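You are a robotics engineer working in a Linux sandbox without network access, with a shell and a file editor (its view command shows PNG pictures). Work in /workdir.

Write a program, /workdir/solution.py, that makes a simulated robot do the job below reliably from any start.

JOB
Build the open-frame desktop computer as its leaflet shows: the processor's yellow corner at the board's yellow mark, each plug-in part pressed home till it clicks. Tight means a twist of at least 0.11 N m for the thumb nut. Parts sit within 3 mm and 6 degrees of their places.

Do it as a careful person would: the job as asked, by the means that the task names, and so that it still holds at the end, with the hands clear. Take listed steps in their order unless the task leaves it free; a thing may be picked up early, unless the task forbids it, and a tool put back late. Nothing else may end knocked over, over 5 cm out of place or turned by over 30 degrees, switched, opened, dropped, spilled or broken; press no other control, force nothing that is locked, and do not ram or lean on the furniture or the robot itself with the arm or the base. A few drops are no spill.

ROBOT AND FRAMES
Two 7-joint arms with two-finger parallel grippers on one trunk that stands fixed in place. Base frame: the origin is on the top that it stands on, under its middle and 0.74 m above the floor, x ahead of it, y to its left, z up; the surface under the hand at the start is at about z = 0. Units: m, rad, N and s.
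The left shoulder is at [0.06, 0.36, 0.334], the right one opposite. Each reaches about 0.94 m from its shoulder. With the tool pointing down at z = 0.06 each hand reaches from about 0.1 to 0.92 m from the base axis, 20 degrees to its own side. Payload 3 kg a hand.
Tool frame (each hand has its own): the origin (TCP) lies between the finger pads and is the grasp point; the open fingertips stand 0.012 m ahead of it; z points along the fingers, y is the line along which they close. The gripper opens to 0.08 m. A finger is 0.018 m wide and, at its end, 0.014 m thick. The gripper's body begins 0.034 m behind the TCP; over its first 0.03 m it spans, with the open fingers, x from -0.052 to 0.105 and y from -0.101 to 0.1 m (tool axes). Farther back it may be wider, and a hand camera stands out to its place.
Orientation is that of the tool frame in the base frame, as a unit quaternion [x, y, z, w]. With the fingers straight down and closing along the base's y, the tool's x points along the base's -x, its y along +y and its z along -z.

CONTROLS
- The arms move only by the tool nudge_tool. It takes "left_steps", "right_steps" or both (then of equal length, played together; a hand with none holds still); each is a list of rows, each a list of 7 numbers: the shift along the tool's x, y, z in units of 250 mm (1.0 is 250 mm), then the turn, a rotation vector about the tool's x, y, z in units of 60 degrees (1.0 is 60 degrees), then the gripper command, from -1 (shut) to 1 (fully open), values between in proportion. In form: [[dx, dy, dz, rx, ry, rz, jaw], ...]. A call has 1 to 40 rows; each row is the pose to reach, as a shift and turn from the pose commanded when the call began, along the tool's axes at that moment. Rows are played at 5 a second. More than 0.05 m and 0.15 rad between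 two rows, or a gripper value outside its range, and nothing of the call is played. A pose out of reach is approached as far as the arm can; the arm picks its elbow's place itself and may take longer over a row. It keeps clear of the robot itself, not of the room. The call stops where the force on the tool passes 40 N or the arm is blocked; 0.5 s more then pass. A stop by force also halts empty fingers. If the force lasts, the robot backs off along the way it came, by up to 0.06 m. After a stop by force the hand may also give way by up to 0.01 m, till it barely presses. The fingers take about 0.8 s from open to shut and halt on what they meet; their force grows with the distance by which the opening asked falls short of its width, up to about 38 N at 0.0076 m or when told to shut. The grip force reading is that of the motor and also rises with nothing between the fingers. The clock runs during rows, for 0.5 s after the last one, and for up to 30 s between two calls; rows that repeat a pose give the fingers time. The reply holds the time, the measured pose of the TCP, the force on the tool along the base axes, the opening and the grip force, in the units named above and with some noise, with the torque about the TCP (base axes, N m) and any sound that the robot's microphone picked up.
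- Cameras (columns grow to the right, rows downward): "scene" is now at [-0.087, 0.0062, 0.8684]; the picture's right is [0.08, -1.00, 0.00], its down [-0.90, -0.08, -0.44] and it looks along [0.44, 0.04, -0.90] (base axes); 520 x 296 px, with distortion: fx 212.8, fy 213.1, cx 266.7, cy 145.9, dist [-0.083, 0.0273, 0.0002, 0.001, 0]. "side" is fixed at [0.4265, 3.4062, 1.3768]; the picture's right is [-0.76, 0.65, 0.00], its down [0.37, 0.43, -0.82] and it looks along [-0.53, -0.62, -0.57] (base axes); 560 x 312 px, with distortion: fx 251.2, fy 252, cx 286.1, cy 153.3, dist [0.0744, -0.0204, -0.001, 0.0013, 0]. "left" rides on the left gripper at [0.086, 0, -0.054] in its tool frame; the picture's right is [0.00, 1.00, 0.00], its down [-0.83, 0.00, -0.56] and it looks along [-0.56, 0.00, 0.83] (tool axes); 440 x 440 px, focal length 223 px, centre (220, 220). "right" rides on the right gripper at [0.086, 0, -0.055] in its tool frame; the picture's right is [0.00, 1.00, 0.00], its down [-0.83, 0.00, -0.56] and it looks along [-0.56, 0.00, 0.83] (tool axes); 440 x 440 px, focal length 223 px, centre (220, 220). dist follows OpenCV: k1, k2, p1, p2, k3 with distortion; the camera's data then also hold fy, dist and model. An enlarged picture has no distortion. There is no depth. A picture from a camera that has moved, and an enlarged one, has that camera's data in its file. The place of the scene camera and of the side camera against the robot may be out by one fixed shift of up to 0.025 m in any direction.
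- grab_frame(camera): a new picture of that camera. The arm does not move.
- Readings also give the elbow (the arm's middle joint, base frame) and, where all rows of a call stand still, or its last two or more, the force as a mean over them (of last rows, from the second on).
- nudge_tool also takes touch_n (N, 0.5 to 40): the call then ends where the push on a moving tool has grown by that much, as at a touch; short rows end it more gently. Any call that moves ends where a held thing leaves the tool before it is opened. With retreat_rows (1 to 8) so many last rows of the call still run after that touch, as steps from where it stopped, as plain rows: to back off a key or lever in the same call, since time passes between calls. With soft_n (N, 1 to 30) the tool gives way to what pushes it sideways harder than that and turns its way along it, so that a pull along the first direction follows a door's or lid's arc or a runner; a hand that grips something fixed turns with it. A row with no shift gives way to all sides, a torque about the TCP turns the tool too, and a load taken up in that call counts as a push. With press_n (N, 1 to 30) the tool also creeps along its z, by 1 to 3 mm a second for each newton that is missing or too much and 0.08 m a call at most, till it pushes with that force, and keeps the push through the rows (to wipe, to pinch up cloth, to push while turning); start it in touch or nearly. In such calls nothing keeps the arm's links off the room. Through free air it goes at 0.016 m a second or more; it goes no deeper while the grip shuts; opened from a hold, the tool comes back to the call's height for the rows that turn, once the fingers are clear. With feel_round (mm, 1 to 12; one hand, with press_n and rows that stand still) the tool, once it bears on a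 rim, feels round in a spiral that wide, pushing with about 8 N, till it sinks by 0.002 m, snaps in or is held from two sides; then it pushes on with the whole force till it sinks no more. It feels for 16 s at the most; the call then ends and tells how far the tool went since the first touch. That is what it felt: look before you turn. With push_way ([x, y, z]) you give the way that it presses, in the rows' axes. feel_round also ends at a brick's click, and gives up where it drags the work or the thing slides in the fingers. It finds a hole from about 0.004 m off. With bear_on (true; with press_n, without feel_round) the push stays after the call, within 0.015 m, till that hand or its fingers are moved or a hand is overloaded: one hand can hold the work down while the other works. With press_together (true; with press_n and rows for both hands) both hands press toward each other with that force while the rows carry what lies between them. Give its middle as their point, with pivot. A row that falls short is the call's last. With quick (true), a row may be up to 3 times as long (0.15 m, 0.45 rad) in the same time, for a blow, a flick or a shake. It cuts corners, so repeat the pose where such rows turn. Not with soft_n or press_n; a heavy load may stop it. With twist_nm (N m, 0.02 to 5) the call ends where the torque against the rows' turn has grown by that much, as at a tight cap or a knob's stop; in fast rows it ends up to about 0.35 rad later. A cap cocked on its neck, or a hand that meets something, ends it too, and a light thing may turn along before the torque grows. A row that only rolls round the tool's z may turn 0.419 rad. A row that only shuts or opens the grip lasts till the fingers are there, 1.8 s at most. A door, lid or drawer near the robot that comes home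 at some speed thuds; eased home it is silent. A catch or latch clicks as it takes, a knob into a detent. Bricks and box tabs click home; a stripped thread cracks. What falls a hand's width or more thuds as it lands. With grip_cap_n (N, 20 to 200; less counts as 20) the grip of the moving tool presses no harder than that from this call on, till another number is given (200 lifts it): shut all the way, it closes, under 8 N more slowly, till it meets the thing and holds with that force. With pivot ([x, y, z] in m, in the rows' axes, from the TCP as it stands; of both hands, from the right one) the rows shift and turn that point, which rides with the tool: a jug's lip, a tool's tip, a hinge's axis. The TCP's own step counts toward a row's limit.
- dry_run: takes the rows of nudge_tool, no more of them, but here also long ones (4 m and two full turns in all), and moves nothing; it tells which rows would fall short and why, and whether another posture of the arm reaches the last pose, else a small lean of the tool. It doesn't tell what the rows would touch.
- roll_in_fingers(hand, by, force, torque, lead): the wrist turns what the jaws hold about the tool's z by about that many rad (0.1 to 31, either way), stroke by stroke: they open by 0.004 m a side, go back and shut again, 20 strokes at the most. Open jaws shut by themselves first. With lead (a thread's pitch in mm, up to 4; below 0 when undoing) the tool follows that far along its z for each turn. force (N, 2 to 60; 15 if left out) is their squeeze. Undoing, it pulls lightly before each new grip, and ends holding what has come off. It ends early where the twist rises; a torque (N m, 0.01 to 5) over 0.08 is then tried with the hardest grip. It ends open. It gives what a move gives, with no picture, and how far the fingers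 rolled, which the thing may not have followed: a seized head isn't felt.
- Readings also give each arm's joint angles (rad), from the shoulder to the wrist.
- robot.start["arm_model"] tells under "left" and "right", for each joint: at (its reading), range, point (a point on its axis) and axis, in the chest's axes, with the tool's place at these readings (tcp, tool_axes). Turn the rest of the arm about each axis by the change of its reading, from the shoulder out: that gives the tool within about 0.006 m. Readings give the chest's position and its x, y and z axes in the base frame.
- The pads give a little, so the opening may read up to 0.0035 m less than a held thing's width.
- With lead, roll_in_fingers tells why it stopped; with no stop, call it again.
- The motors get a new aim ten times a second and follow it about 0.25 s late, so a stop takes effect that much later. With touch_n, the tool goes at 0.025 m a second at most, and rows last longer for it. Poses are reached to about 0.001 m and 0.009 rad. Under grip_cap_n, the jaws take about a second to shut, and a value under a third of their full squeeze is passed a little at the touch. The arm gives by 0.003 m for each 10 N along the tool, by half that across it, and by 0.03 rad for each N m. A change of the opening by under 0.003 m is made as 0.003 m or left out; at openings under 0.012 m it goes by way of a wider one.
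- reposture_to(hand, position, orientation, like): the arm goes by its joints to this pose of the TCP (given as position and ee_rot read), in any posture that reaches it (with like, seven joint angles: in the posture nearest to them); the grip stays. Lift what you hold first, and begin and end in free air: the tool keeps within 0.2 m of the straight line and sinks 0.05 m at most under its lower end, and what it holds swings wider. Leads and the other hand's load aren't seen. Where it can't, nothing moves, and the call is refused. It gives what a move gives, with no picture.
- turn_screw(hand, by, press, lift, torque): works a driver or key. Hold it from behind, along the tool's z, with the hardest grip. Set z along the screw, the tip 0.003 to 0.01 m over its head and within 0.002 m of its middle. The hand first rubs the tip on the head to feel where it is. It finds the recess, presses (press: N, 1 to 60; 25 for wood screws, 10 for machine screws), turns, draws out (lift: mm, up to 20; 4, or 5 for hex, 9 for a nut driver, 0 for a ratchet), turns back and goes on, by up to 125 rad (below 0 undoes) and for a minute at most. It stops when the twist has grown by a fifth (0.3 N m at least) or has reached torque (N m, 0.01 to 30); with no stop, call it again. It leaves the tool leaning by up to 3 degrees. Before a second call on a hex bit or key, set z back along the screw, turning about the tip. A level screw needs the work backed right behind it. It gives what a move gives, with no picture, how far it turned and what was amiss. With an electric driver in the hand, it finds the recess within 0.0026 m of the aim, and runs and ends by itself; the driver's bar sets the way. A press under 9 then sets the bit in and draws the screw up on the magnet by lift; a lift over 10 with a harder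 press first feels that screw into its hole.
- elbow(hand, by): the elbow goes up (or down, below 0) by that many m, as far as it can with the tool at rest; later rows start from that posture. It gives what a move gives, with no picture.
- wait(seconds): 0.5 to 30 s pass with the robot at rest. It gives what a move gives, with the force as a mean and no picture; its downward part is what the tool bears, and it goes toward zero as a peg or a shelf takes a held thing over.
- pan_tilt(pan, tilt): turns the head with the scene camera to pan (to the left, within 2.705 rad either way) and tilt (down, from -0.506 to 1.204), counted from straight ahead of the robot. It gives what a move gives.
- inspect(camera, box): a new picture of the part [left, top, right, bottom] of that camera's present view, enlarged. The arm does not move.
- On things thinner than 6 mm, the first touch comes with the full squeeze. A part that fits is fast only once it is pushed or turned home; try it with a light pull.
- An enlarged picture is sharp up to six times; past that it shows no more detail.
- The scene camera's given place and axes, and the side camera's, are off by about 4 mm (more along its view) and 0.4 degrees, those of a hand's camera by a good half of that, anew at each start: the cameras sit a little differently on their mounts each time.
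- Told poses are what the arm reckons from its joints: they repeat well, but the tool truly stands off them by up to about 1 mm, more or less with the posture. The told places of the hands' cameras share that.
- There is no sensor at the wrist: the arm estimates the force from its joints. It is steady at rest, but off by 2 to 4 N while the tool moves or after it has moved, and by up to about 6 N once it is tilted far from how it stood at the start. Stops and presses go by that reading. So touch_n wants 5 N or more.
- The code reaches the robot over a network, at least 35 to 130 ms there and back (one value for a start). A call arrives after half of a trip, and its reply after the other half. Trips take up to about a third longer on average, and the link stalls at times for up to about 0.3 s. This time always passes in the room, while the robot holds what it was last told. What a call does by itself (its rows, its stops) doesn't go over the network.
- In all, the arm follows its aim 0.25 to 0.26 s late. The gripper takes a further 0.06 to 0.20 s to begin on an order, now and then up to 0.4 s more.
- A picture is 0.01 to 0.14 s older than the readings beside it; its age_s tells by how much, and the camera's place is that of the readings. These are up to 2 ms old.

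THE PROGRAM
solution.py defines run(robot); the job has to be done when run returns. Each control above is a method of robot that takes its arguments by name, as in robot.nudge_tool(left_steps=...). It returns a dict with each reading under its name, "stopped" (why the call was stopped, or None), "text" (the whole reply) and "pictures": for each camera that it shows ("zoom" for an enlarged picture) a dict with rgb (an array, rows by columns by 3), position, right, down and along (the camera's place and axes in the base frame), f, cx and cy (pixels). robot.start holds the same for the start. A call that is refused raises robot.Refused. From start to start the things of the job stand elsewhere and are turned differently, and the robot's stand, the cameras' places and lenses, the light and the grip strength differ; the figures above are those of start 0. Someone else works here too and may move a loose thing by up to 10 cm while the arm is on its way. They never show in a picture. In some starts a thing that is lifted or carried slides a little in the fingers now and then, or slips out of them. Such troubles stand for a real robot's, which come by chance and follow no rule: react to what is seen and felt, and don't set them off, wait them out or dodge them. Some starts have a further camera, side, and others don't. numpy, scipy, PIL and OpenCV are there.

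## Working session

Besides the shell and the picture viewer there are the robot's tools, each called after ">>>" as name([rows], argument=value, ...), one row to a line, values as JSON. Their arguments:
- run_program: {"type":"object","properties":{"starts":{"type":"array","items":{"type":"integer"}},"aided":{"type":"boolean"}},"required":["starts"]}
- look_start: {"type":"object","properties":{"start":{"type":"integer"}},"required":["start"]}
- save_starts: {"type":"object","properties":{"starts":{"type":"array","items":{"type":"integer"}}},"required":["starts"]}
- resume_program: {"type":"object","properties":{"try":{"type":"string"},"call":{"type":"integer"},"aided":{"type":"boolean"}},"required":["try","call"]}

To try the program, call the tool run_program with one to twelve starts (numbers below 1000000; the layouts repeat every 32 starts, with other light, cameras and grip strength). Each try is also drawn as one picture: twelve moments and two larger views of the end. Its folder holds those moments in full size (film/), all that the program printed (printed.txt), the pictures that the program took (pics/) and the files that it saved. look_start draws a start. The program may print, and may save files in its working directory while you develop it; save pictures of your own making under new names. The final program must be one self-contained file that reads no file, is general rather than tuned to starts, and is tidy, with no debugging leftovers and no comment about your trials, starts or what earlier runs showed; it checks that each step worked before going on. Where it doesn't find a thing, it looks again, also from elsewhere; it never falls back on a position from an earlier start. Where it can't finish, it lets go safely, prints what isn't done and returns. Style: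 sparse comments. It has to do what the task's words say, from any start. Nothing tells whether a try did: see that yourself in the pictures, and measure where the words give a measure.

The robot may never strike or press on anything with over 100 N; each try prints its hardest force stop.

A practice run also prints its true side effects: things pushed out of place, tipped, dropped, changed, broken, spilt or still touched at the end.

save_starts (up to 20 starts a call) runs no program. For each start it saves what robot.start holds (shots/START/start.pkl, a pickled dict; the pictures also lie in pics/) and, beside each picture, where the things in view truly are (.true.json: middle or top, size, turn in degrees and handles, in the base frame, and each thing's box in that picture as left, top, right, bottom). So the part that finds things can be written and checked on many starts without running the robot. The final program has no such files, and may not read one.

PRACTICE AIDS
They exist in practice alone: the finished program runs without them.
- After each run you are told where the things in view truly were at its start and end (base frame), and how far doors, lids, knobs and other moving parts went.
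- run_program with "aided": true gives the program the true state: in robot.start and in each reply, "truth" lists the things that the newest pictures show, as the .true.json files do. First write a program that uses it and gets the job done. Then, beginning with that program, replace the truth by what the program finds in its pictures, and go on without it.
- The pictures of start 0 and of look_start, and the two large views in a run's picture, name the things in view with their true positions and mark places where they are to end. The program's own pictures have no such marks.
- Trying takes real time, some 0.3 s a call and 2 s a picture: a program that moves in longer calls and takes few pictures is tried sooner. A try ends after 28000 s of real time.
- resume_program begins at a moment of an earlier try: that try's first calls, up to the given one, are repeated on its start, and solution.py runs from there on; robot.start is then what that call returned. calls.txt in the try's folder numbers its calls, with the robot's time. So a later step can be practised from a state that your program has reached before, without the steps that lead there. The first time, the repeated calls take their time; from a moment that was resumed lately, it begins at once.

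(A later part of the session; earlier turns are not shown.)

```bash
cd /workdir; cat dev/p3_arm.py dev/p4_hand.py
```

```text
# ---------------------------------------------------------------- arm postures and paths

MOUNT = pose(86.0, 0, -54.5) @ pose(ry=-34.1) @ pose(rz=90)
HAND_BALLS = np.array([(0, y, -68, 38) for y in (-68, -23, 23, 68)] + [(82, 0, -66, 30), (45, 0, -88, 22)]
                      + [(0, y, -9, 21) for y in (-48, -16, 16, 48)], float)


def hand_down(x, y, z, yaw=0.0, lean=0.0):
    """Fingers down, the camera toward the robot at yaw 0; a lean of 34 has the camera look straight down."""
    return pose(x, y, z, rz=yaw) @ pose(ry=180 + lean)


def beads(a, b, radius):
    n = int(norm(np.subtract(b, a)) / radius) + 2
    return np.c_[np.linspace(a, b, n), np.full(n, radius)]


STAND = np.vstack([beads((5, 0, 120), (-160, 0, 830), 22), beads((-80, 0, 100), (42, 0, 100), 35),
                   [(0, 0, 30, 54), (-120, 0, 890, 75)]]
                  + [np.r_[beads((60, y, 130), (60, y, 300), 60), beads((55, y, 35), (-20, y, 35), 80)]
                     for y in (-360, 360)])


class Chain:
    """One arm's kinematics, with balls that cover its links."""

    def __init__(self, model, chest):
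        self.at, self.limits = np.array(model['at']), np.array(model['range'])
        self.points = P = apply(chest, 1000 * np.array(model['point']))
        self.axes = A = unit(np.array(model['axis']))
        tool = pose(*(1000 * np.array(model['tcp'])))
        tool[:3, :3] = Rotation.from_matrix(np.array(model['tool_axes']).T).as_matrix()
        self.tool = chest @ tool
        self.K = np.array([np.cross(np.eye(3), a) for a in A])
        fore = A[4] * np.sign(A[4] @ (P[4] - P[3]))
        balls = [(0, P[0] + s * A[1], 62) for s in (-55, 55)]
        balls += [(2, P[0] + t * (P[2] - P[0]), 60) for t in (0.3, 0.55, 0.8)]
        balls += [(2, P[3] + s * A[3], 62) for s in (-55, 55)]
        balls += [(4, P[4] - d * fore, 60) for d in (320, 250, 190)]
        balls += [(4, P[4] - d * fore + s * A[5], r) for d, r in ((125, 42), (62, 46), (0, 52)) for s in (-55, 55)]
        balls += [(6, apply(self.tool, (0, 0, -d)), 48) for d in (250, 187, 125)]
        balls += [(6, apply(self.tool, b[:3]), b[3]) for b in HAND_BALLS]
        self.link, self.middles, self.radii = (np.array(column) for column in zip(*balls))

    def links(self, Q):
        d = (np.atleast_2d(Q) - self.at)[..., None, None]
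        L = np.tile(np.eye(4), (len(d), 7, 1, 1))
        L[..., :3, :3] += np.sin(d) * self.K + (1 - np.cos(d)) * (self.K @ self.K)
        L[..., :3, 3] = self.points - (L[..., :3, :3] @ self.points[..., None])[..., 0]
        for i in range(1, 7):
            L[:, i] = L[:, i - 1] @ L[:, i]
        return L

    def tools(self, Q):
        return self.links(Q)[:, 6] @ self.tool

    def balls(self, Q, load=()):
        load = np.reshape(load, (-1, 4))
        L = self.links(Q)[:, np.r_[self.link, np.full(len(load), 6)]]
        middles = np.vstack([self.middles, apply(self.tool, load[:, :3])])
        return (L[..., :3, :3] @ middles[..., None])[..., 0] + L[..., :3, 3], np.r_[self.radii, load[:, 3]]

    def solve(self, T, Q, swing=None, rounds=45):
        """Joint angles for T from each seed in Q; `swing` asks for the elbow that far out of the upright plane."""
        Q = np.array(Q, float)
        swing = np.full(len(Q), np.nan) if swing is None else swing
        side = unit(np.cross((0, 0, 1), T[:3, 3] - 200 * T[:3, 2] - self.points[0]))
        for i in range(rounds + 1):
            L = self.links(Q)
            F = L[:, 6] @ self.tool
            a = (L[..., :3, :3] @ self.axes[..., None])[..., 0]
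            p = (L[..., :3, :3] @ self.points[..., None])[..., 0] + L[..., :3, 3]
            error = np.c_[(T[:3, 3] - F[:, :3, 3]) / 300,
                          Rotation.from_matrix(T[:3, :3] @ F[:, :3, :3].transpose(0, 2, 1)).as_rotvec()]
            if i == rounds:
                return Q, norm(error, axis=1) < 1.5e-3
            asked = np.isfinite(swing) * (0.4 if i < rounds - 10 else 0.0)
            row = (np.cross(a, p[:, 3:4] - p) @ side) * (np.arange(7) < 3) / 300 * asked[:, None]
            J = np.concatenate([np.cross(a, F[:, None, :3, 3] - p) / 300, a, row[..., None]], 2)
            error = np.c_[error, asked * (np.nan_to_num(swing) - (p[:, 3] - self.points[0]) @ side) / 300]
            for _ in range(2):
                step = np.linalg.solve(J @ J.transpose(0, 2, 1) + 2e-4 * np.eye(7), J @ error[..., None])[..., 0]
                stuck = ((Q <= self.limits[:, 0] + 0.03) & (step < 0)) | ((Q >= self.limits[:, 1] - 0.03) & (step > 0))
                if not stuck.any():
                    break
                J = J * ~stuck[..., None]
            step *= np.minimum(1, 0.4 / (norm(step, axis=1, keepdims=True) + 1e-9))
            Q = np.clip(Q + step, self.limits[:, 0] + 0.03, self.limits[:, 1] - 0.03)

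    def postures(self, T, near, spare=0):
        way = T[:3, 3] - 200 * T[:3, 2] - self.points[0]
        heading = np.arctan2(way[1], way[0]) * self.axes[0, 2]
        seeds = [(s, heading, 0.25, 0, 2.3, 0, 0.9, roll) for s in (0, -90, 90, -190, 190) for roll in (-2.6, -0.8, 1.0)]
        loose = np.vstack([near, np.random.default_rng(spare).uniform(*self.limits.T, (spare, 7))])
        seeds = np.vstack([seeds, np.c_[np.full(len(loose), np.nan), loose]])
        Q, solved = self.solve(T, seeds[:, 1:], seeds[:, 0])
        return Q[solved]

    def strain(self, Q):
        margin = np.minimum(Q - self.limits[:, 0], self.limits[:, 1] - Q)
        wanted = np.array([0.3, 0.3, 0.3, 0.14, 0.3, 0.3, 0.3])
        elbow = self.balls(Q)[0][:, 5:7, 2].mean(1)
        return (3 * (np.maximum(0, 1 - margin / wanted) ** 2).sum(1) + 0.35 * np.abs(Q[:, [2, 4]]).sum(1)
                + np.maximum(0, 560 - elbow) / 200)


def box_distance(P, T, half):
    d = np.abs(apply(inv(T), P)) - half
    return norm(np.maximum(d, 0), axis=-1) + np.minimum(d.max(-1), 0)


def ball_distance(P, balls):
    square = (P * P).sum(-1)[..., None] + (balls[:, :3] ** 2).sum(1) - 2 * P @ balls[:, :3].T
    return (np.sqrt(np.maximum(square, 0)) - balls[:, 3]).min(-1)


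class Space:
    """What an arm has to keep off: the room's boxes, the things' boxes, the robot's stand and the other arm."""

    def __init__(self, chain, room, things, other, load=()):
        self.chain, self.room, self.things, self.load = chain, room, things, load
        self.balls = np.vstack([STAND, np.reshape(other, (-1, 4))])

    def clearance(self, Q, in_transit=True):
        B, r = self.chain.balls(Q, self.load)
        P, r = B[:, 2:], r[2:]
        hand = len(self.chain.radii) - len(HAND_BALLS) - 2
        own = ball_distance(P[:, 5:], self.balls) - r[5:] - 20 * (np.arange(5, len(r)) < hand + 6)
        far = ball_distance(P[:, :5], self.balls[np.abs(self.balls[:, 1] - self.chain.points[0, 1]) > 1]) - r[:5]
        upper = norm(P[:, hand - 3:, None] - B[:, None, :5], axis=-1).min(2) - 60 - r[hand - 3:]
        wrist = norm(P[:, 8:hand, None] - B[:, None, :3], axis=-1).min(2) - 90 - r[8:hand]
        free = np.min([box_distance(P, *b) for b in self.room], 0) - r
        low = np.min([P[..., 2]] + [box_distance(P, *b) for b in self.things], 0) - r
        if not in_transit:
            own, free, low = own[:, :hand + 1], free[:, :hand + 6], low[:, :hand]
        return np.hstack([own, far, upper, wrist, free, low]).min(1)

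    def passable(self, a, b, margin):
        return self.clearance(np.linspace(a, b, int(np.abs(b - a).max() / 0.03) + 2)).min() > margin

    def path(self, a, b, seed=0):
        margin = min(18.0, self.clearance(np.array([a, b])).min() - 2.0)
        if self.passable(a, b, margin):
            return [a, b]
        rng = np.random.default_rng(seed)
        trees = [[(a, None)], [(b, None)]]
        for k in range(900):
            middle = a + rng.uniform() * (b - a)
            aim = np.clip(middle + rng.normal(size=7) * min(1.2, 0.15 + k / 150), *(self.chain.limits.T + [[0.1], [-0.1]]))
            tips = []
            for tree in (trees if k % 2 else trees[::-1]):
                node = min(tree, key=lambda n: norm(n[0] - aim))
                line = np.linspace(node[0], aim, int(np.abs(aim - node[0]).max() / 0.03) + 2)
                blocked = np.flatnonzero(self.clearance(line) <= margin)
                if len(blocked):
                    if blocked[0] < 6:
                        break
                    aim = line[blocked[0] - 3]
                tree.append((aim, node))
                tips.append((tree[-1], not len(blocked)))
            if len(tips) == 2 and tips[1][1]:
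                halves = [[], []]
                for half, (node, _) in zip(halves, tips if k % 2 else tips[::-1]):
                    while node:
                        half.append(node[0])
                        node = node[1]
                return self.shortened(halves[0][::-1] + halves[1][1:], margin)
        return None

    def shortened(self, path, margin):
        for _ in range(2):
            points = [q for a, b in zip(path, path[1:]) for q in np.linspace(a, b, 4)[:-1]] + [path[-1]]
            path, i = [points[0]], 0
            while i < len(points) - 1:
                i = next((j for j in range(len(points) - 1, i + 1, -1) if self.passable(points[i], points[j], margin)), i + 1)
                path.append(points[i])
            path = path[::-1]
        return path


# ---------------------------------------------------------------- one arm with its hand and camera

# Stretches of a pad's outline: both ends and the way out of the pad.
PAD_EDGES = np.array([((8.8, 2.5, 9.3), (8.8, 8, 9.3), (0, 0, 1)), ((8.8, 9.5, 7.5), (8.8, 9.5, -3), (0, 1, 0)),
                      ((-8, 2.5, -6.2), (-8, 7, -6.2), (0, 0, -1)), ((-0.6, 8.1, -6.2), (-6.6, 8.1, -6.2), (0, 1, 0))])


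@functools.lru_cache(None)
def hand_shape(opening):
    solids = [box(-26, 26, -101, 101, -110, -34, 'finger'), box(-52, 0, -20, 20, -90, -36, 'finger'),
              box(0, 105, -18, 18, -100, -34, 'finger')]
    outline = [(9, 0, 12), (9, 14, 12), (9, 0, -5), (10.5, 25, -22), (10.5, 25, -34), (10.5, 11, -34)]
    return Shape(solids + [Solid([(a * x, side * (opening / 2 + y), z) for x, y, z in outline for a in (-1, 1)], 'finger')
                           for side in (-1, 1)], step=4)


@functools.lru_cache(None)
def finger_shape(opening):
    return Shape(hand_shape(opening).solids[-2:], step=4)


def clearance(shape, T, things):
    """How far the shape at pose T keeps off these (shape, pose) pairs, counted up to 10 mm."""
    least = 10.0
    for other, S in things:
        M = inv(S) @ T
        if box_distance(apply(M, shape.middle), pose(*other.middle), other.half) < norm(shape.half) + 10:
            edges = apply(inv(M), other.samples[:, :3])
            edges = edges[(np.abs(edges - shape.middle) < shape.half + 10).all(1)]
            least = min(least, other.distance(apply(M, shape.points)).min(), shape.distance(edges).min(initial=10))
    return least


def camera_pose(picture):
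    T = pose(*(1000 * np.array(picture['position'])))
    T[:3, :3] = Rotation.from_matrix(np.c_[picture['right'], picture['down'], picture['along']]).as_matrix()
    return T


def pad_shift(view, tool, opening):
    """How far the dark finger pads seem to stand off their place, in the tool's axes, and how well they showed."""
    ends = np.array([(edge + np.outer((1, 1, 0), (0, opening / 2, 0))) * (1, side, 1) for edge in PAD_EDGES for side in (-1, 1)])
    a, b, out = (view.project(apply(tool, P)) for P in (ends[:, 0], ends[:, 1], ends[:, 0] + ends[:, 2]))
    across = unit(b - a) @ np.array([[0.0, 1.0], [-1.0, 0.0]])
    across = (across * np.sign((across * (out - a)).sum(1, keepdims=True)))[:, None]
    points, best = np.linspace(ends[:, 0], ends[:, 1], 8), np.zeros(3)
    for span, grain, step in (10, 0.8, 3.0), (1.6, 0.2, 1.2), (0.4, 0.05, 1.0):
        shifts = best + grid((span, span, 1.4 * span), grain) @ MOUNT[:3, :3].T
        uv = view.project(apply(tool, points[:, :, None] + shifts))
        inner, outer = (view.sample(uv + k * step * across, 0.7 * step)[..., 0] for k in (-1, 1))
        rise = (np.exp(outer) - np.exp(inner)).mean(0)
        if step > 2:
            scores = (np.clip(outer - inner, -0.4, 0.6) - 0.3 * inner).mean((0, 1))
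        else:
            scores = (rise / (np.abs(rise).max(1, keepdims=True) + 2)).mean(0)
        best = shifts[scores.argmax()]
    return best, scores.max()


def hand_looking(eye, target, yaw=0.0):
    along = unit(np.subtract(target, eye))
    right = unit(np.cross(pose(rz=yaw)[:3, 0], along))
    T = pose(*eye)
    T[:3, :3] = np.c_[right, np.cross(along, right), along]
    return T @ inv(MOUNT)


class Arm:
    """`T` is the tool's measured pose, `aim` its commanded one, `camera` the camera's true pose on the tool."""

    def __init__(self, robot, side, bench):
        self.robot, self.side, self.bench = robot, side, bench
        self.chain = Chain(robot.start['arm_model'][side], pose(*(1000 * np.array(robot.start['chest position']))))
        self.home = hand_down(260, self.chain.points[0, 1], 480)
        self.jaw, self.other = 80.0, None
        self.read(robot.start)
        self.aim = self.T
        self.camera = inv(self.T) @ camera_pose(robot.start['pictures'][side])

    def read(self, reply):
        def value(name):
            return np.array(reply[f'{self.side}_{name}'], float)
        self.T = pose(*(1000 * value('position')))
        self.T[:3, :3] = Rotation.from_quat(value('ee_rot')).as_matrix()
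        self.q, self.width = value('joint angles'), 1000 * float(value('grip_width'))
        self.force, self.squeeze = value('contact_force'), float(value('finger_force'))
        self.stopped, self.text = reply['stopped'], reply['text']
        self.bench.clicks += any(line.startswith('heard') and 'snap' in line for line in self.text.split('\n'))

    @property
    def held(self):
        return next((thing for thing in self.bench.things if thing.on is self), None)

    def play(self, rows, **options):
        """Runs through rows of (pose, opening); tells whether it got to the end."""
        steps = [[*(untwist(inv(self.aim) @ T) / np.repeat([250, 60], 3)).tolist(), float(jaw) / 40 - 1] for T, jaw in rows]
        self.read(self.robot.nudge_tool(**{self.side + '_steps': steps}, **options))
        poses, self.jaw = [self.aim] + [T for T, _ in rows], rows[-1][1]
        arrived = not self.stopped and 'out of reach' not in self.text
        if "row's line" in self.text:
            line = [a @ twist(k * untwist(inv(a) @ b)) for a, b in zip(poses, poses[1:]) for k in np.linspace(0, 1, 30)]
            self.aim = min(line, key=lambda T: norm((T - self.T) * (60, 60, 60, 1)))
        else:
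            self.aim = poses[-1] if arrived and 'press_n' not in options else self.T
        self.check_hold()
        return arrived

    def check_hold(self):
        if self.held and self.jaw == 0 and (self.width < 0.7 or 'left the tool' in self.text):
            raise Lost

    def rows(self, a, b, step=25.0):
        d = untwist(inv(a) @ b)
        n = int(max(norm(d[:3]) / step, norm(d[3:]) / 6)) + 1
        return [(a @ twist(d * (k + 1) / n), self.jaw) for k in range(n)]

    def move(self, *goals, step=25.0, **options):
        rows = [row for a, b in zip((self.aim, *goals), goals) for row in self.rows(a, b, step)]
        return all(self.play(rows[i:i + 40], **options) for i in range(0, len(rows), 40))

    def open_to(self, opening):
        self.play([(self.aim, min(opening, 80.0))])

    @property
    def load(self):
        return self.held.part.balls(self.held.local) if self.held else ()

    def space(self, other=None, hands=True):
        """With the other arm at the joint angles `other`; its hand counts only with `hands`."""
        P, r = self.other.chain.balls(self.other.q if other is None else other, self.other.load)
        count = None if hands else len(self.chain.radii) - len(HAND_BALLS) - 1
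        return Space(self.chain, self.bench.room, self.bench.boxes(), np.c_[P[0], r][:count], self.load)

    def posture(self, T, space, in_transit=True, thorough=True):
        """The least awkward joint angles for T, with their cost."""
        best = np.inf, None
        for spare in (0, 60, 300) if thorough else (0,):
            Q = self.chain.postures(T, self.q, spare)
            if len(Q):
                free = space.clearance(Q, in_transit)
                cost = self.chain.strain(Q) + np.maximum(0, 30 - free) / 15 + 0.1 * np.abs(Q - self.q).max(1)
                cost[free < 0] = np.inf
                best = min(best, (cost.min(), Q[cost.argmin()]), key=lambda pair: pair[0])
            if best[0] < 3:
                break
        return best

    def go(self, T, q=None):
        """A planned move through free air."""
        space = self.space()
        q = self.posture(T, space)[1] if q is None else q
        if q is None:
            return False
        for attempt in range(3):
            self.rise()
            path = space.path(self.q, q, attempt)
            if path and self.follow(path, T):
                return True
        log('go failed', self.side, show(T), path is None)  #dbg
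        return False

    def follow(self, path, T):
        stops = [q for a, b in zip(path, path[1:]) for q in np.linspace(a, b, int(np.abs(b - a)[:6].max() / 1.2) + 2)[1:]]
        for q, goal in zip(stops, [*self.chain.tools(stops)[:-1], T]):
            try:
                self.read(self.robot.reposture_to(hand=self.side, position=(goal[:3, 3] / 1000).tolist(), like=q.tolist(),
                                                  orientation=Rotation.from_matrix(goal[:3, :3]).as_quat().tolist()))
            except self.robot.Refused:
                return False
            self.aim = self.T if self.stopped else goal
            self.check_hold()
            if self.stopped:
                return False
        return True

    def lifted(self, T, q, space, least=0.0, way=(0, 0, 1)):
        """The first pose on the way up from T that is clear of all things, with its joint angles."""
        best = -np.inf, T, q
        for height in np.arange(least, least + 141, 10):
            above = shifted(T, *(height * np.array(way)))
            (q,), (solved,) = self.chain.solve(above, [q], rounds=12)
            free = space.clearance(q)[0] - height / 40
            if solved and free > best[0]:
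                best = free, above, q
            if not solved or free + height / 40 > 20:
                break
        return best

    def glide(self, *goals):
        """Short moves through free air that keep the arm's posture."""
        for T in goals:
            (q,), (solved,) = self.chain.solve(T, [self.q], rounds=20)
            if not (solved and self.follow([self.q, q], T) or self.move(T)):
                return False
        return True

    def rise(self):
        above = self.lifted(self.aim, self.q, self.space())[1]
        if gap(above, self.aim)[0] > 1:
            self.glide(above)

    def park(self):
        if gap(self.T, self.home)[0] > 20 and not self.go(self.home):
            raise Trouble(f'the {self.side} arm found no way back')

    def look(self, zoom=1.0, at=None):
        middle = np.array([220.0, 220.0])
        if at is not None:
            P = apply(inv(self.T @ MOUNT), at)
            middle = np.clip(middle + 223 * P[:2] / max(P[2], 1), 220 / zoom, 440 - 220 / zoom)
        frame = np.clip(np.r_[middle - 220 / zoom, middle + 220 / zoom], 0, 440)
        self.read(self.robot.wait(seconds=0.5))
        self.check_hold()
        picture = self.robot.inspect(camera=self.side, box=frame.tolist())['pictures']['zoom']
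        view = View(picture, self.T @ self.camera)
        for arm in self, self.other:
            view.moving[arm] = (finger_shape if arm is self else hand_shape)(round(arm.width)), arm.T
            if arm.held:
                view.moving[arm.held] = arm.held.part.shape, arm.held.T
        return view

    def calibrate(self):
        """Finds where the camera truly sits from a picture of the fingers."""
        self.open_to(50)
        found = []
        for lean in 0, -12, 10, -25:
            if self.go(self.home @ pose(ry=lean)):
                shift, score = pad_shift(self.look(2.1, apply(self.T, (4, 0, 2))), self.T, self.width)
                log('calibration', self.side, shift, score)  #dbg
                found += [shift] * int(score > 0.6)
                agreed = [other for other in found if norm(other - shift) < 0.6]
                if len(agreed) > 1:
                    self.camera = shifted(self.camera, *-np.mean(agreed, 0))
                    return
        raise Trouble(f'the {self.side} camera does not show the fingers well enough')

    def frame_on(self, points, margin):
        """A picture that just takes in these points."""
        P = apply(inv(self.T @ MOUNT), points)
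        uv = P[:, :2] / np.maximum(P[:, 2:], 20)
        low, high = np.maximum(uv.min(0), -0.98), np.minimum(uv.max(0), 0.98)
        half = (high - low).max() / 2 + margin / np.median(P[:, 2])
        view = self.look(np.clip(0.98 / half, 1, 6), apply(self.T @ MOUNT, 100 * np.r_[(low + high) / 2, 1]))
        view.close = True
        return view
```

```bash
cd /workdir; cat dev/p5_bench.py dev/p6_grip.py
```

```text
# ---------------------------------------------------------------- what is where

LOOSE = {CARD: 1, FAN: 1, DRIVE: 1, PAD: 1, PROCESSOR: 1, SINK: 1, BUTTON: 1, NUT: 4, SPACER: 4}


class Thing:
    """A part at a pose; it rides with the thing or arm that it is `on`."""

    def __init__(self, part, T, on=None):
        self.part, self.local, self.on = part, T, on
        self.fitted, self.fallen, self.refused = False, False, []

    @property
    def T(self):
        return self.local if self.on is None else self.on.T @ self.local

    @property
    def middle(self):
        return apply(self.T, self.part.shape.middle)

    @property
    def points(self):
        return apply(self.T, self.part.shape.points)

    def put(self, T, on):
        self.local, self.on = T if on is None else inv(on.T) @ T, on


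def turned(T, about, **angles):
    return pose(*about, **angles) @ pose(*-np.asarray(about)) @ T


class Bench:
    def __init__(self, robot):
        self.robot, self.things, self.room, self.clicks = robot, [], [], 0
        self.last_seen, self.shunned = {}, []
        self.arms = [Arm(robot, side, self) for side in ('left', 'right')]
        self.arms[0].other, self.arms[1].other = self.arms[::-1]
        self.bounds = np.array([(-120.0, -760.0), (760.0, 760.0)])
        self.frame = self.board = self.holder = None

    def add(self, part, T, on=None):
        self.things.append(Thing(part, T, on))
        return self.things[-1]

    def standing(self, *but):
        return [(thing.part.shape, thing.T) for thing in self.things if thing not in but and not isinstance(thing.on, Arm)]

    def boxes(self):
        return [(T @ pose(*shape.middle), shape.half) for shape, T in self.standing() if shape not in (LEAFLET.shape, FOOTING.shape)]

    def dress(self, views, *but):
        """Tells the views what stands in them, leaving out what is to be looked for."""
        for view in views:
            view.others = self.standing(*but, *view.moving) + [pair for key, pair in view.moving.items() if key not in but]
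        return views

    def use(self, arm):
        if not arm.other.held:
            arm.other.park()

    # ---- the first look round

    def head_view(self, frame):
        picture = self.robot.inspect(camera='scene', box=frame)['pictures']['zoom']
        return View(picture, camera_pose(picture))

    def overview(self):
        """The head camera gives the walls and the three big things."""
        self.room = [(pose(1200, 0, 0), np.array([560, 2000, 2000])), (pose(0, -1020, 0), np.array([2000, 500, 2000]))]
        for arm in self.arms:
            arm.calibrate()
        self.add(FOOTING, pose())
        for pan, tilt in (0, 1.05), (0.12, 0.95), (-0.12, 1.15):
            self.robot.pan_tilt(pan=pan, tilt=tilt)
            near, wide = self.head_view([105, 70, 415, 246]), self.head_view([40, 0, 480, 250])
            found = {part: self.big_thing(part, near) for part in (FRAME, BOARD, STOCKED)}
            leaflet = search(LEAFLET.shape, [pose(540, 0, 0, rz=-90)], [wide], grid((160, 260, 0), 6),
                             (8, 8, 15, 0.5, 0.5, 1), 'any', 6)
            log('overview', [(p.name, round(s, 2), show(T)) for p, (s, T) in found.items()], leaflet.score, show(leaflet.T))  #dbg
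            if min(score for score, _ in found.values()) > 0.35 and leaflet.score > 0.45:
                break
        else:
            raise Trouble('the frame, the board, the card holder or the leaflet was not found')
        wide.others = [(LEAFLET.shape, leaflet.T)]
        mat = search(MAT.shape, [shifted(leaflet.T, 180)], [wide], grid((60, 60, 0), 6), (8, 8, 15, 0.1, 0.1, 0.5), 'any', 6)
        self.frame, self.board = self.add(FRAME, found[FRAME][1]), self.add(BOARD, found[BOARD][1])
        self.holder = self.add(HOLDER, found[STOCKED][1])
        for part, T in IN_HOLDER:
            self.add(part, T, self.holder)
        self.leaflet = self.add(LEAFLET, pose(*leaflet.T[:2, 3], rz=-90))
        self.mat = pose(*mat.T[:2, 3])
        self.furnish()

    def big_thing(self, part, view):
        sight = Sight(view)
        T = TopView(sight, 5, self.bounds).matches(part, pose(), 1)[0][1]
        T[2, 3] = BOARD_ON_STAND if part is BOARD else 0
        fits = [refine(part.shape, T @ pose(rz=turn), [view], (8, 8, 0.1, 0.1, 0.1, 3), 'table', reach=(6, 4, 3, 2))
                for turn in (0, 90, 180, 270)]
        return max(((fit.score + 0.5 * sight.painted(part.shape, fit.T)[0], fit.T) for fit in fits), key=lambda pair: pair[0])

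    def furnish(self):
        """The walls stand behind the leaflet and along the mat's right edge; the bench's far left is taken."""
        foot, y = self.leaflet.T[0, 3], self.mat[1, 3]
        self.room = [(pose(foot + 675, 0, 0), np.array([500, 2000, 2000])), (pose(0, y - 1122, 0), np.array([2000, 500, 2000])),
                     (pose(0, y + 1120, 0), np.array([2000, 500, 200])),
                     (pose(*self.leaflet.T[:2, 3], ry=27) @ pose(60, 0, 148), np.array([62, 212, 152]))]
        self.bounds = np.array([(-60, y - 630), (foot + 180, y + 610)])

    def shift_all(self, x, y):
        for thing in self.frame, self.board, self.holder, self.leaflet:
            thing.put(shifted(thing.T, x, y), None)
        self.mat = shifted(self.mat, x, y)
        self.furnish()

    def sweep(self, phase=0):
        """Pictures from above that cover the bench."""
        (x0, y0), (x1, y1) = self.bounds
        views = []
        for arm in self.arms:
            self.use(arm)
            side = np.sign(arm.home[1, 3])
            rows = [y for y in np.linspace(y0 + 150, y1 - 150, 5 + phase % 2) if (y * side > 0) == True]
            for k, y in enumerate(sorted(rows, key=abs)):
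                for x in np.linspace(x0 + 170, x1 - 230, 2 + phase % 2)[::1 if k % 2 else -1]:
                    for pull in 0.4, 0.6, 0.8:
                        eye = np.r_[(1 - pull) * np.array([x, y]) + pull * np.array([340, 250 * side]), 470 - 40 * (phase % 3)]
                        if arm.go(hand_looking(eye, (x, y, 0), 25 * (phase % 3 and (-1) ** phase))):
                            views.append(arm.look(2.0))
                            break
        return views

    def look_down(self, place, height=430.0, span=200.0, turn=0.0):
        """A picture from above that takes in `span` round the place."""
        for arm in sorted(self.arms, key=lambda arm: abs(norm(arm.chain.points[0, :2] - place[:2]) - 400)):
            self.use(arm)
            for pull in 0.1, 0.35, 0.6, 0.85:
                eye = np.r_[(1 - pull) * place[:2] + pull * np.array([340, 0.55 * arm.home[1, 3]]), height]
                if arm.go(hand_looking(eye, place, turn)):
                    return [arm.look(np.clip(0.98 * norm(eye - place) / span, 1, 6))]
        return []

    def survey(self):
        views = self.dress(self.look_down(self.frame.middle), self.frame)
        fit = search(FRAME.shape, [self.frame.T], views, grid((39, 39, 0), 3), (5, 5, 0.1, 0.05, 0.05, 2), 'table', 3)
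        if fit.score > 0.4:
            self.shift_all(*(fit.T[:2, 3] - self.frame.T[:2, 3]))
        views = self.sweep()
        for thing, shape in (self.frame, FRAME.shape), (self.board, BOARD.shape), (self.holder, STOCKED.shape):
            self.dress(views, thing, *(t for t in self.things if t.on is thing))
            fit = search(shape, [thing.T], views, grid((15, 15, 0), 3), (5, 5, 0.1, 0.05, 0.05, 2), 'table', 3)
            log('survey', thing.part.name, round(fit.score, 2), show(fit.T), show(thing.T))  #dbg
            thing.put(fit.T, None)
        self.add(REST, shifted(self.board.T, z=-self.board.T[2, 3]))
        self.gather(views, LOOSE)

    def forget(self, thing):
        self.last_seen[thing.part] = np.r_[thing.middle[:2], 15.0]
        self.shunned += [thing.middle] * (thing.fallen and thing.on is None)
        self.things.remove(thing)

    def seek(self, part):
        """Looks for a part that is missing: round where it was last, then all over the bench."""
        place = self.last_seen.get(part)
        for look in range(0 if place is not None else 3, 7):
            if look < 3:
                views = self.look_down(place, *[(300, 130, 0), (380, 190, 50), (430, 260, -50)][look])
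            else:
                views = self.sweep(look - 2)
            found = self.gather(views, {part: 1}, True, 0.62 if look < 2 else 0.52)
            if found:
                found[0].fallen = True
                return found[0]
        raise Trouble(f'the {part.name} was not found')

    def find_base(self, base):
        """Looks for the frame or the board when it is not where it was."""
        for arm in self.arms:
            arm.park()
        for turn in 0, 50, -50:
            views = self.dress(self.look_down(base.middle, 430, 260, turn), base, *(t for t in self.things if t.on is base))
            guesses = [turned(base.T, base.middle, rz=angle) for angle in range(-30, 31, 3)]
            fit = search(base.part.shape, guesses, views, grid((112, 112, 0), 4), (5, 5, 0.1, 0, 0, 2), 'table', 4)
            log('find base', fit.score, show(fit.T))  #dbg
            if fit.score > 0.3:
                return base.put(fit.T, base.on)
        raise Trouble(f'the {base.part.name} was not found')

    def gather(self, views, wanted, fallen=False, least=0.6):
        """Adds the loose parts that the views show, the big ones first."""
        tops = [TopView(Sight(view), 2, self.bounds) for view in self.dress(views)]
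        added = []
        for part, count in wanted.items():
            rests = part.rests + part.fallen * fallen
            leads = [lead for top in tops for lead in spot(top, part, rests, 4 if part.turns else 8, 65 if fallen else 16)]
            for score, T in sorted(leads, key=lambda lead: -lead[0]):
                middle = apply(T, part.shape.middle)
                if (score > least and sum(thing.part is part for thing in added) < count and not self.taken(part, middle)
                        and all(norm(middle - place) > 8 for place in self.shunned)):
                    added.append(self.add(part, T))
                    log('found', part.name, round(score, 2), show(T))  #dbg
        return added

    def taken(self, part, middle):
        for thing in self.things:
            if thing.part.body is not None and thing.part is not BOARD or thing.part is PAD and part is not PROCESSOR:
                above = apply(inv(thing.T), (*middle[:2], thing.middle[2]))
                if not isinstance(thing.on, Arm) and (np.abs(above - thing.part.shape.middle) < thing.part.shape.half + 3).all():
                    return True
        return False


# ---------------------------------------------------------------- choosing a grip

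DOWN = np.array([0, 0, -1.0])


class Seat:
    """Where a part belongs on its `base`. It meets the base `mouth` above there, and may be let go from `stands` down."""

    def __init__(self, part, base, place, mouth, stands=0.0):
        self.part, self.base, self.local, self.mouth, self.stands = part, base, pose(*place), mouth, stands
        self.clicks = part not in (SPACER, BOARD, NUT, PROCESSOR)

    @property
    def T(self):
        return self.base.T @ self.local


class Grip:
    """The tool's pose in the part's frame; the fingertips reach `depth` past the face that they come from."""

    def __init__(self, T, width, depth=0.0, cost=0.0):
        self.T, self.width, self.depth, self.cost = T, width, depth, cost


@functools.lru_cache(None)
def grips(part, way, tilts=(0,)):
    """Grips that come along `way`, one of the part's axes; the best come first."""
    body, way, found = part.body, np.array(way), []
    size, middle, down = body[:, 1] - body[:, 0], body.mean(1), np.abs(way).argmax()
    for across, sign in itertools.product({0, 1, 2} - {down}, (1, -1)):
        repeated = down == 2 and (part.turns != 1 and sign < 0 or part.turns in (0, 4) and across == 0)
        if size[across] > 68 or repeated or (part is BUTTON and across == 2):
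            continue
        T = np.eye(4)
        T[:3, 1], T[:3, 2] = sign * np.eye(3)[across], way
        T[:3, 0] = np.cross(T[:3, 1], T[:3, 2])
        length = size[3 - down - across]
        depths = {min(d, size[down] - 0.3) for d in (3.3, 4.5, 5.5, 6.5, 8, 11, 14, 18, 22)}
        offsets = np.linspace(-1, 1, 11) * max(length / 2 - 9, length / 2 + 4 if length < 45 else 0)
        if part.turns == 0 and across != 2:
            depths, offsets = (depths, [0]) if down == 2 else ([size[down] - 0.3], offsets)
        for depth, offset, tilt in itertools.product(depths, offsets, tilts):
            G = T.copy()
            G[:3, 3] = middle + way * (depth - size[down] / 2) + offset * T[:3, 0]
            overlap = min(18, length, length / 2 + 9 - abs(offset))
            cost = 16 / depth + 3 * (1 - overlap / min(18, length)) + abs(offset) / 20 + abs(tilt) / 12 + size[across] / 100
            found.append(Grip(G @ pose(ry=tilt) @ pose(z=-12), size[across], depth, cost))
    return sorted(found, key=lambda grip: grip.cost)


def equals(part, T):
    """The poses that leave the part looking as it does at T."""
    return [T @ pose(rz=turn) for turn in np.arange(0, 360, 360 / (part.turns or 36))]


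def room_for(tool, opening, things, with_table=True):
    hand = hand_shape(round(2 * opening) / 2)
    return min(clearance(hand, tool, things), 0.8 + apply(tool, hand.points)[:, 2].min() if with_table else 10.0)


def tightness(room):
    return np.inf if room < 0.3 else 1.5 / (room + 0.3)


def awkward(tool):
    return 0.1 * (1 + tool[0, 0])


def loosened(width):
    return max(12.0, width + 4)


class Plan:
    """`arm` takes the thing with `grip`; with a `second` grip it then hands it to the other arm."""

    def __init__(self, cost=np.inf, arm=None, grip=None, opening=None, tool=None, second=None):
        self.cost, self.arm, self.grip, self.opening, self.tool, self.second = cost, arm, grip, opening, tool, second


class Planner:
    def __init__(self, bench, thing):
        self.bench, self.thing, self.efforts = bench, thing, {}
        self.things = bench.standing(thing)

    def effort(self, arm, T):
        key = arm, tuple(np.round(T[:3, 3] / 30)), tuple(np.round(T[:3, :3].ravel() * 3))
        if key not in self.efforts:
            space = Space(arm.chain, self.bench.room, [], ())
            self.efforts[key] = 0.4 * arm.posture(T, space, False, abs(T[2, 2]) < 0.8)[0]
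        return self.efforts[key] + sum(9 for side, S in self.thing.refused if side == arm.side and near(S, T, 6, 20))

    def taking(self, tool, grip):
        """The cost of taking the thing with the tool there, and how far to open for it."""
        options = []
        for extra in 16, 10, 6:
            opening = max(12, min(80, grip.width + extra))
            room = room_for(tool, opening, self.things)
            options.append((tightness(room) + 4 / extra, opening))
            if room > 3:
                break
        return min(options)

    def setting(self, tool, grip, seat):
        """The cost of setting the thing down with the tool there, and how far above its seat to let go."""
        options = [(np.inf, 0.0)]
        for rise in np.unique(np.linspace(0, seat.stands, 3)):
            above = shifted(tool, z=rise)
            room = min(room_for(above, opening, self.things) for opening in (grip.width, loosened(grip.width)))
            options.append((tightness(room) + (0.7 + rise / 3 if rise else 0), rise))
            if room > 2:
                break
        return min(options)

    def endings(self, grip, seat):
        return [(*self.setting(T @ grip.T, grip, seat), T @ grip.T) for T in equals(seat.part, seat.T)]

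    def easiest(self, arm, options):
        """Of (cost, extra, tool) options, the best once the arm's effort is counted."""
        best = np.inf, None, None
        for cost, extra, tool in sorted(options, key=lambda option: option[0] + awkward(option[2])):
            if cost + awkward(tool) >= best[0]:
                break
            best = min(best, (cost + awkward(tool) + self.effort(arm, tool), extra, tool), key=lambda option: option[0])
        return best

    def direct(self, seat):
        """One hand takes the thing from above and sets it in."""
        part, best = self.thing.part, Plan()
        for grip in grips(part, tuple(DOWN), (0, -15, 15)) if self.thing.T[2, 2] > 0.7 else ():
            if grip.cost + 0.7 >= best.cost:
                break
            ends = self.endings(grip, seat)
            if grip.cost + min(end[0] for end in ends) + 0.4 >= best.cost:
                continue
            starts = [(*self.taking(T @ grip.T, grip), T @ grip.T) for T in equals(part, self.thing.T)]
            for arm in self.bench.arms:
                start, end = self.easiest(arm, starts), self.easiest(arm, ends)
                if grip.cost + start[0] + end[0] < best.cost:
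                    best = Plan(grip.cost + start[0] + end[0], arm, grip, *start[1:])
        return best

    def seconds(self, seat, arm):
        """The best few grips with which that arm can set the thing in, each with its cost."""
        found = []
        for grip in grips(seat.part, tuple(DOWN)):
            if found and grip.cost > found[0][0] + 1.2:
                break
            cost = grip.cost + self.easiest(arm, self.endings(grip, seat))[0]
            found = sorted(found + [(cost, grip)], key=lambda pair: pair[0])
        return [(cost, grip) for cost, grip in found[:30] if np.isfinite(cost)]

    def relayed(self, seat):
        """One hand takes the thing as it lies and hands it to the other."""
        part, best = self.thing.part, Plan()
        for arm in self.bench.arms:
            seconds = self.seconds(seat, arm.other)
            for T in equals(part, self.thing.T) if seconds else ():
                way = np.round(DOWN @ T[:3, :3] * 0.62)
                if DOWN @ T[:3, :3] @ way < (0.8 if part.turns else 0.996):
                    continue
                for grip in grips(part, tuple(way), (0, -15, 15, -30, 30)):
                    if grip.cost + seconds[0][0] + 0.8 >= best.cost:
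                        break
                    cost, opening = self.taking(T @ grip.T, grip)
                    cost += grip.cost
                    for more, second in seconds:
                        if cost + more >= best.cost:
                            break
                        total = cost + more + tightness(between(grip, second))
                        if total < best.cost and total + self.effort(arm, T @ grip.T) < best.cost:
                            best = Plan(total + self.effort(arm, T @ grip.T), arm, grip, opening, T @ grip.T, second)
        return best


def between(first, second):
    """The room between two hands that hold one part."""
    least = 10.0
    for a, b in (first.width, second.width + 10), (loosened(first.width) + 2, second.width):
        least = min(least, clearance(hand_shape(round(a)), first.T, [(hand_shape(round(b)), second.T)]))
        if least < 0.3:
            break
    return least
```

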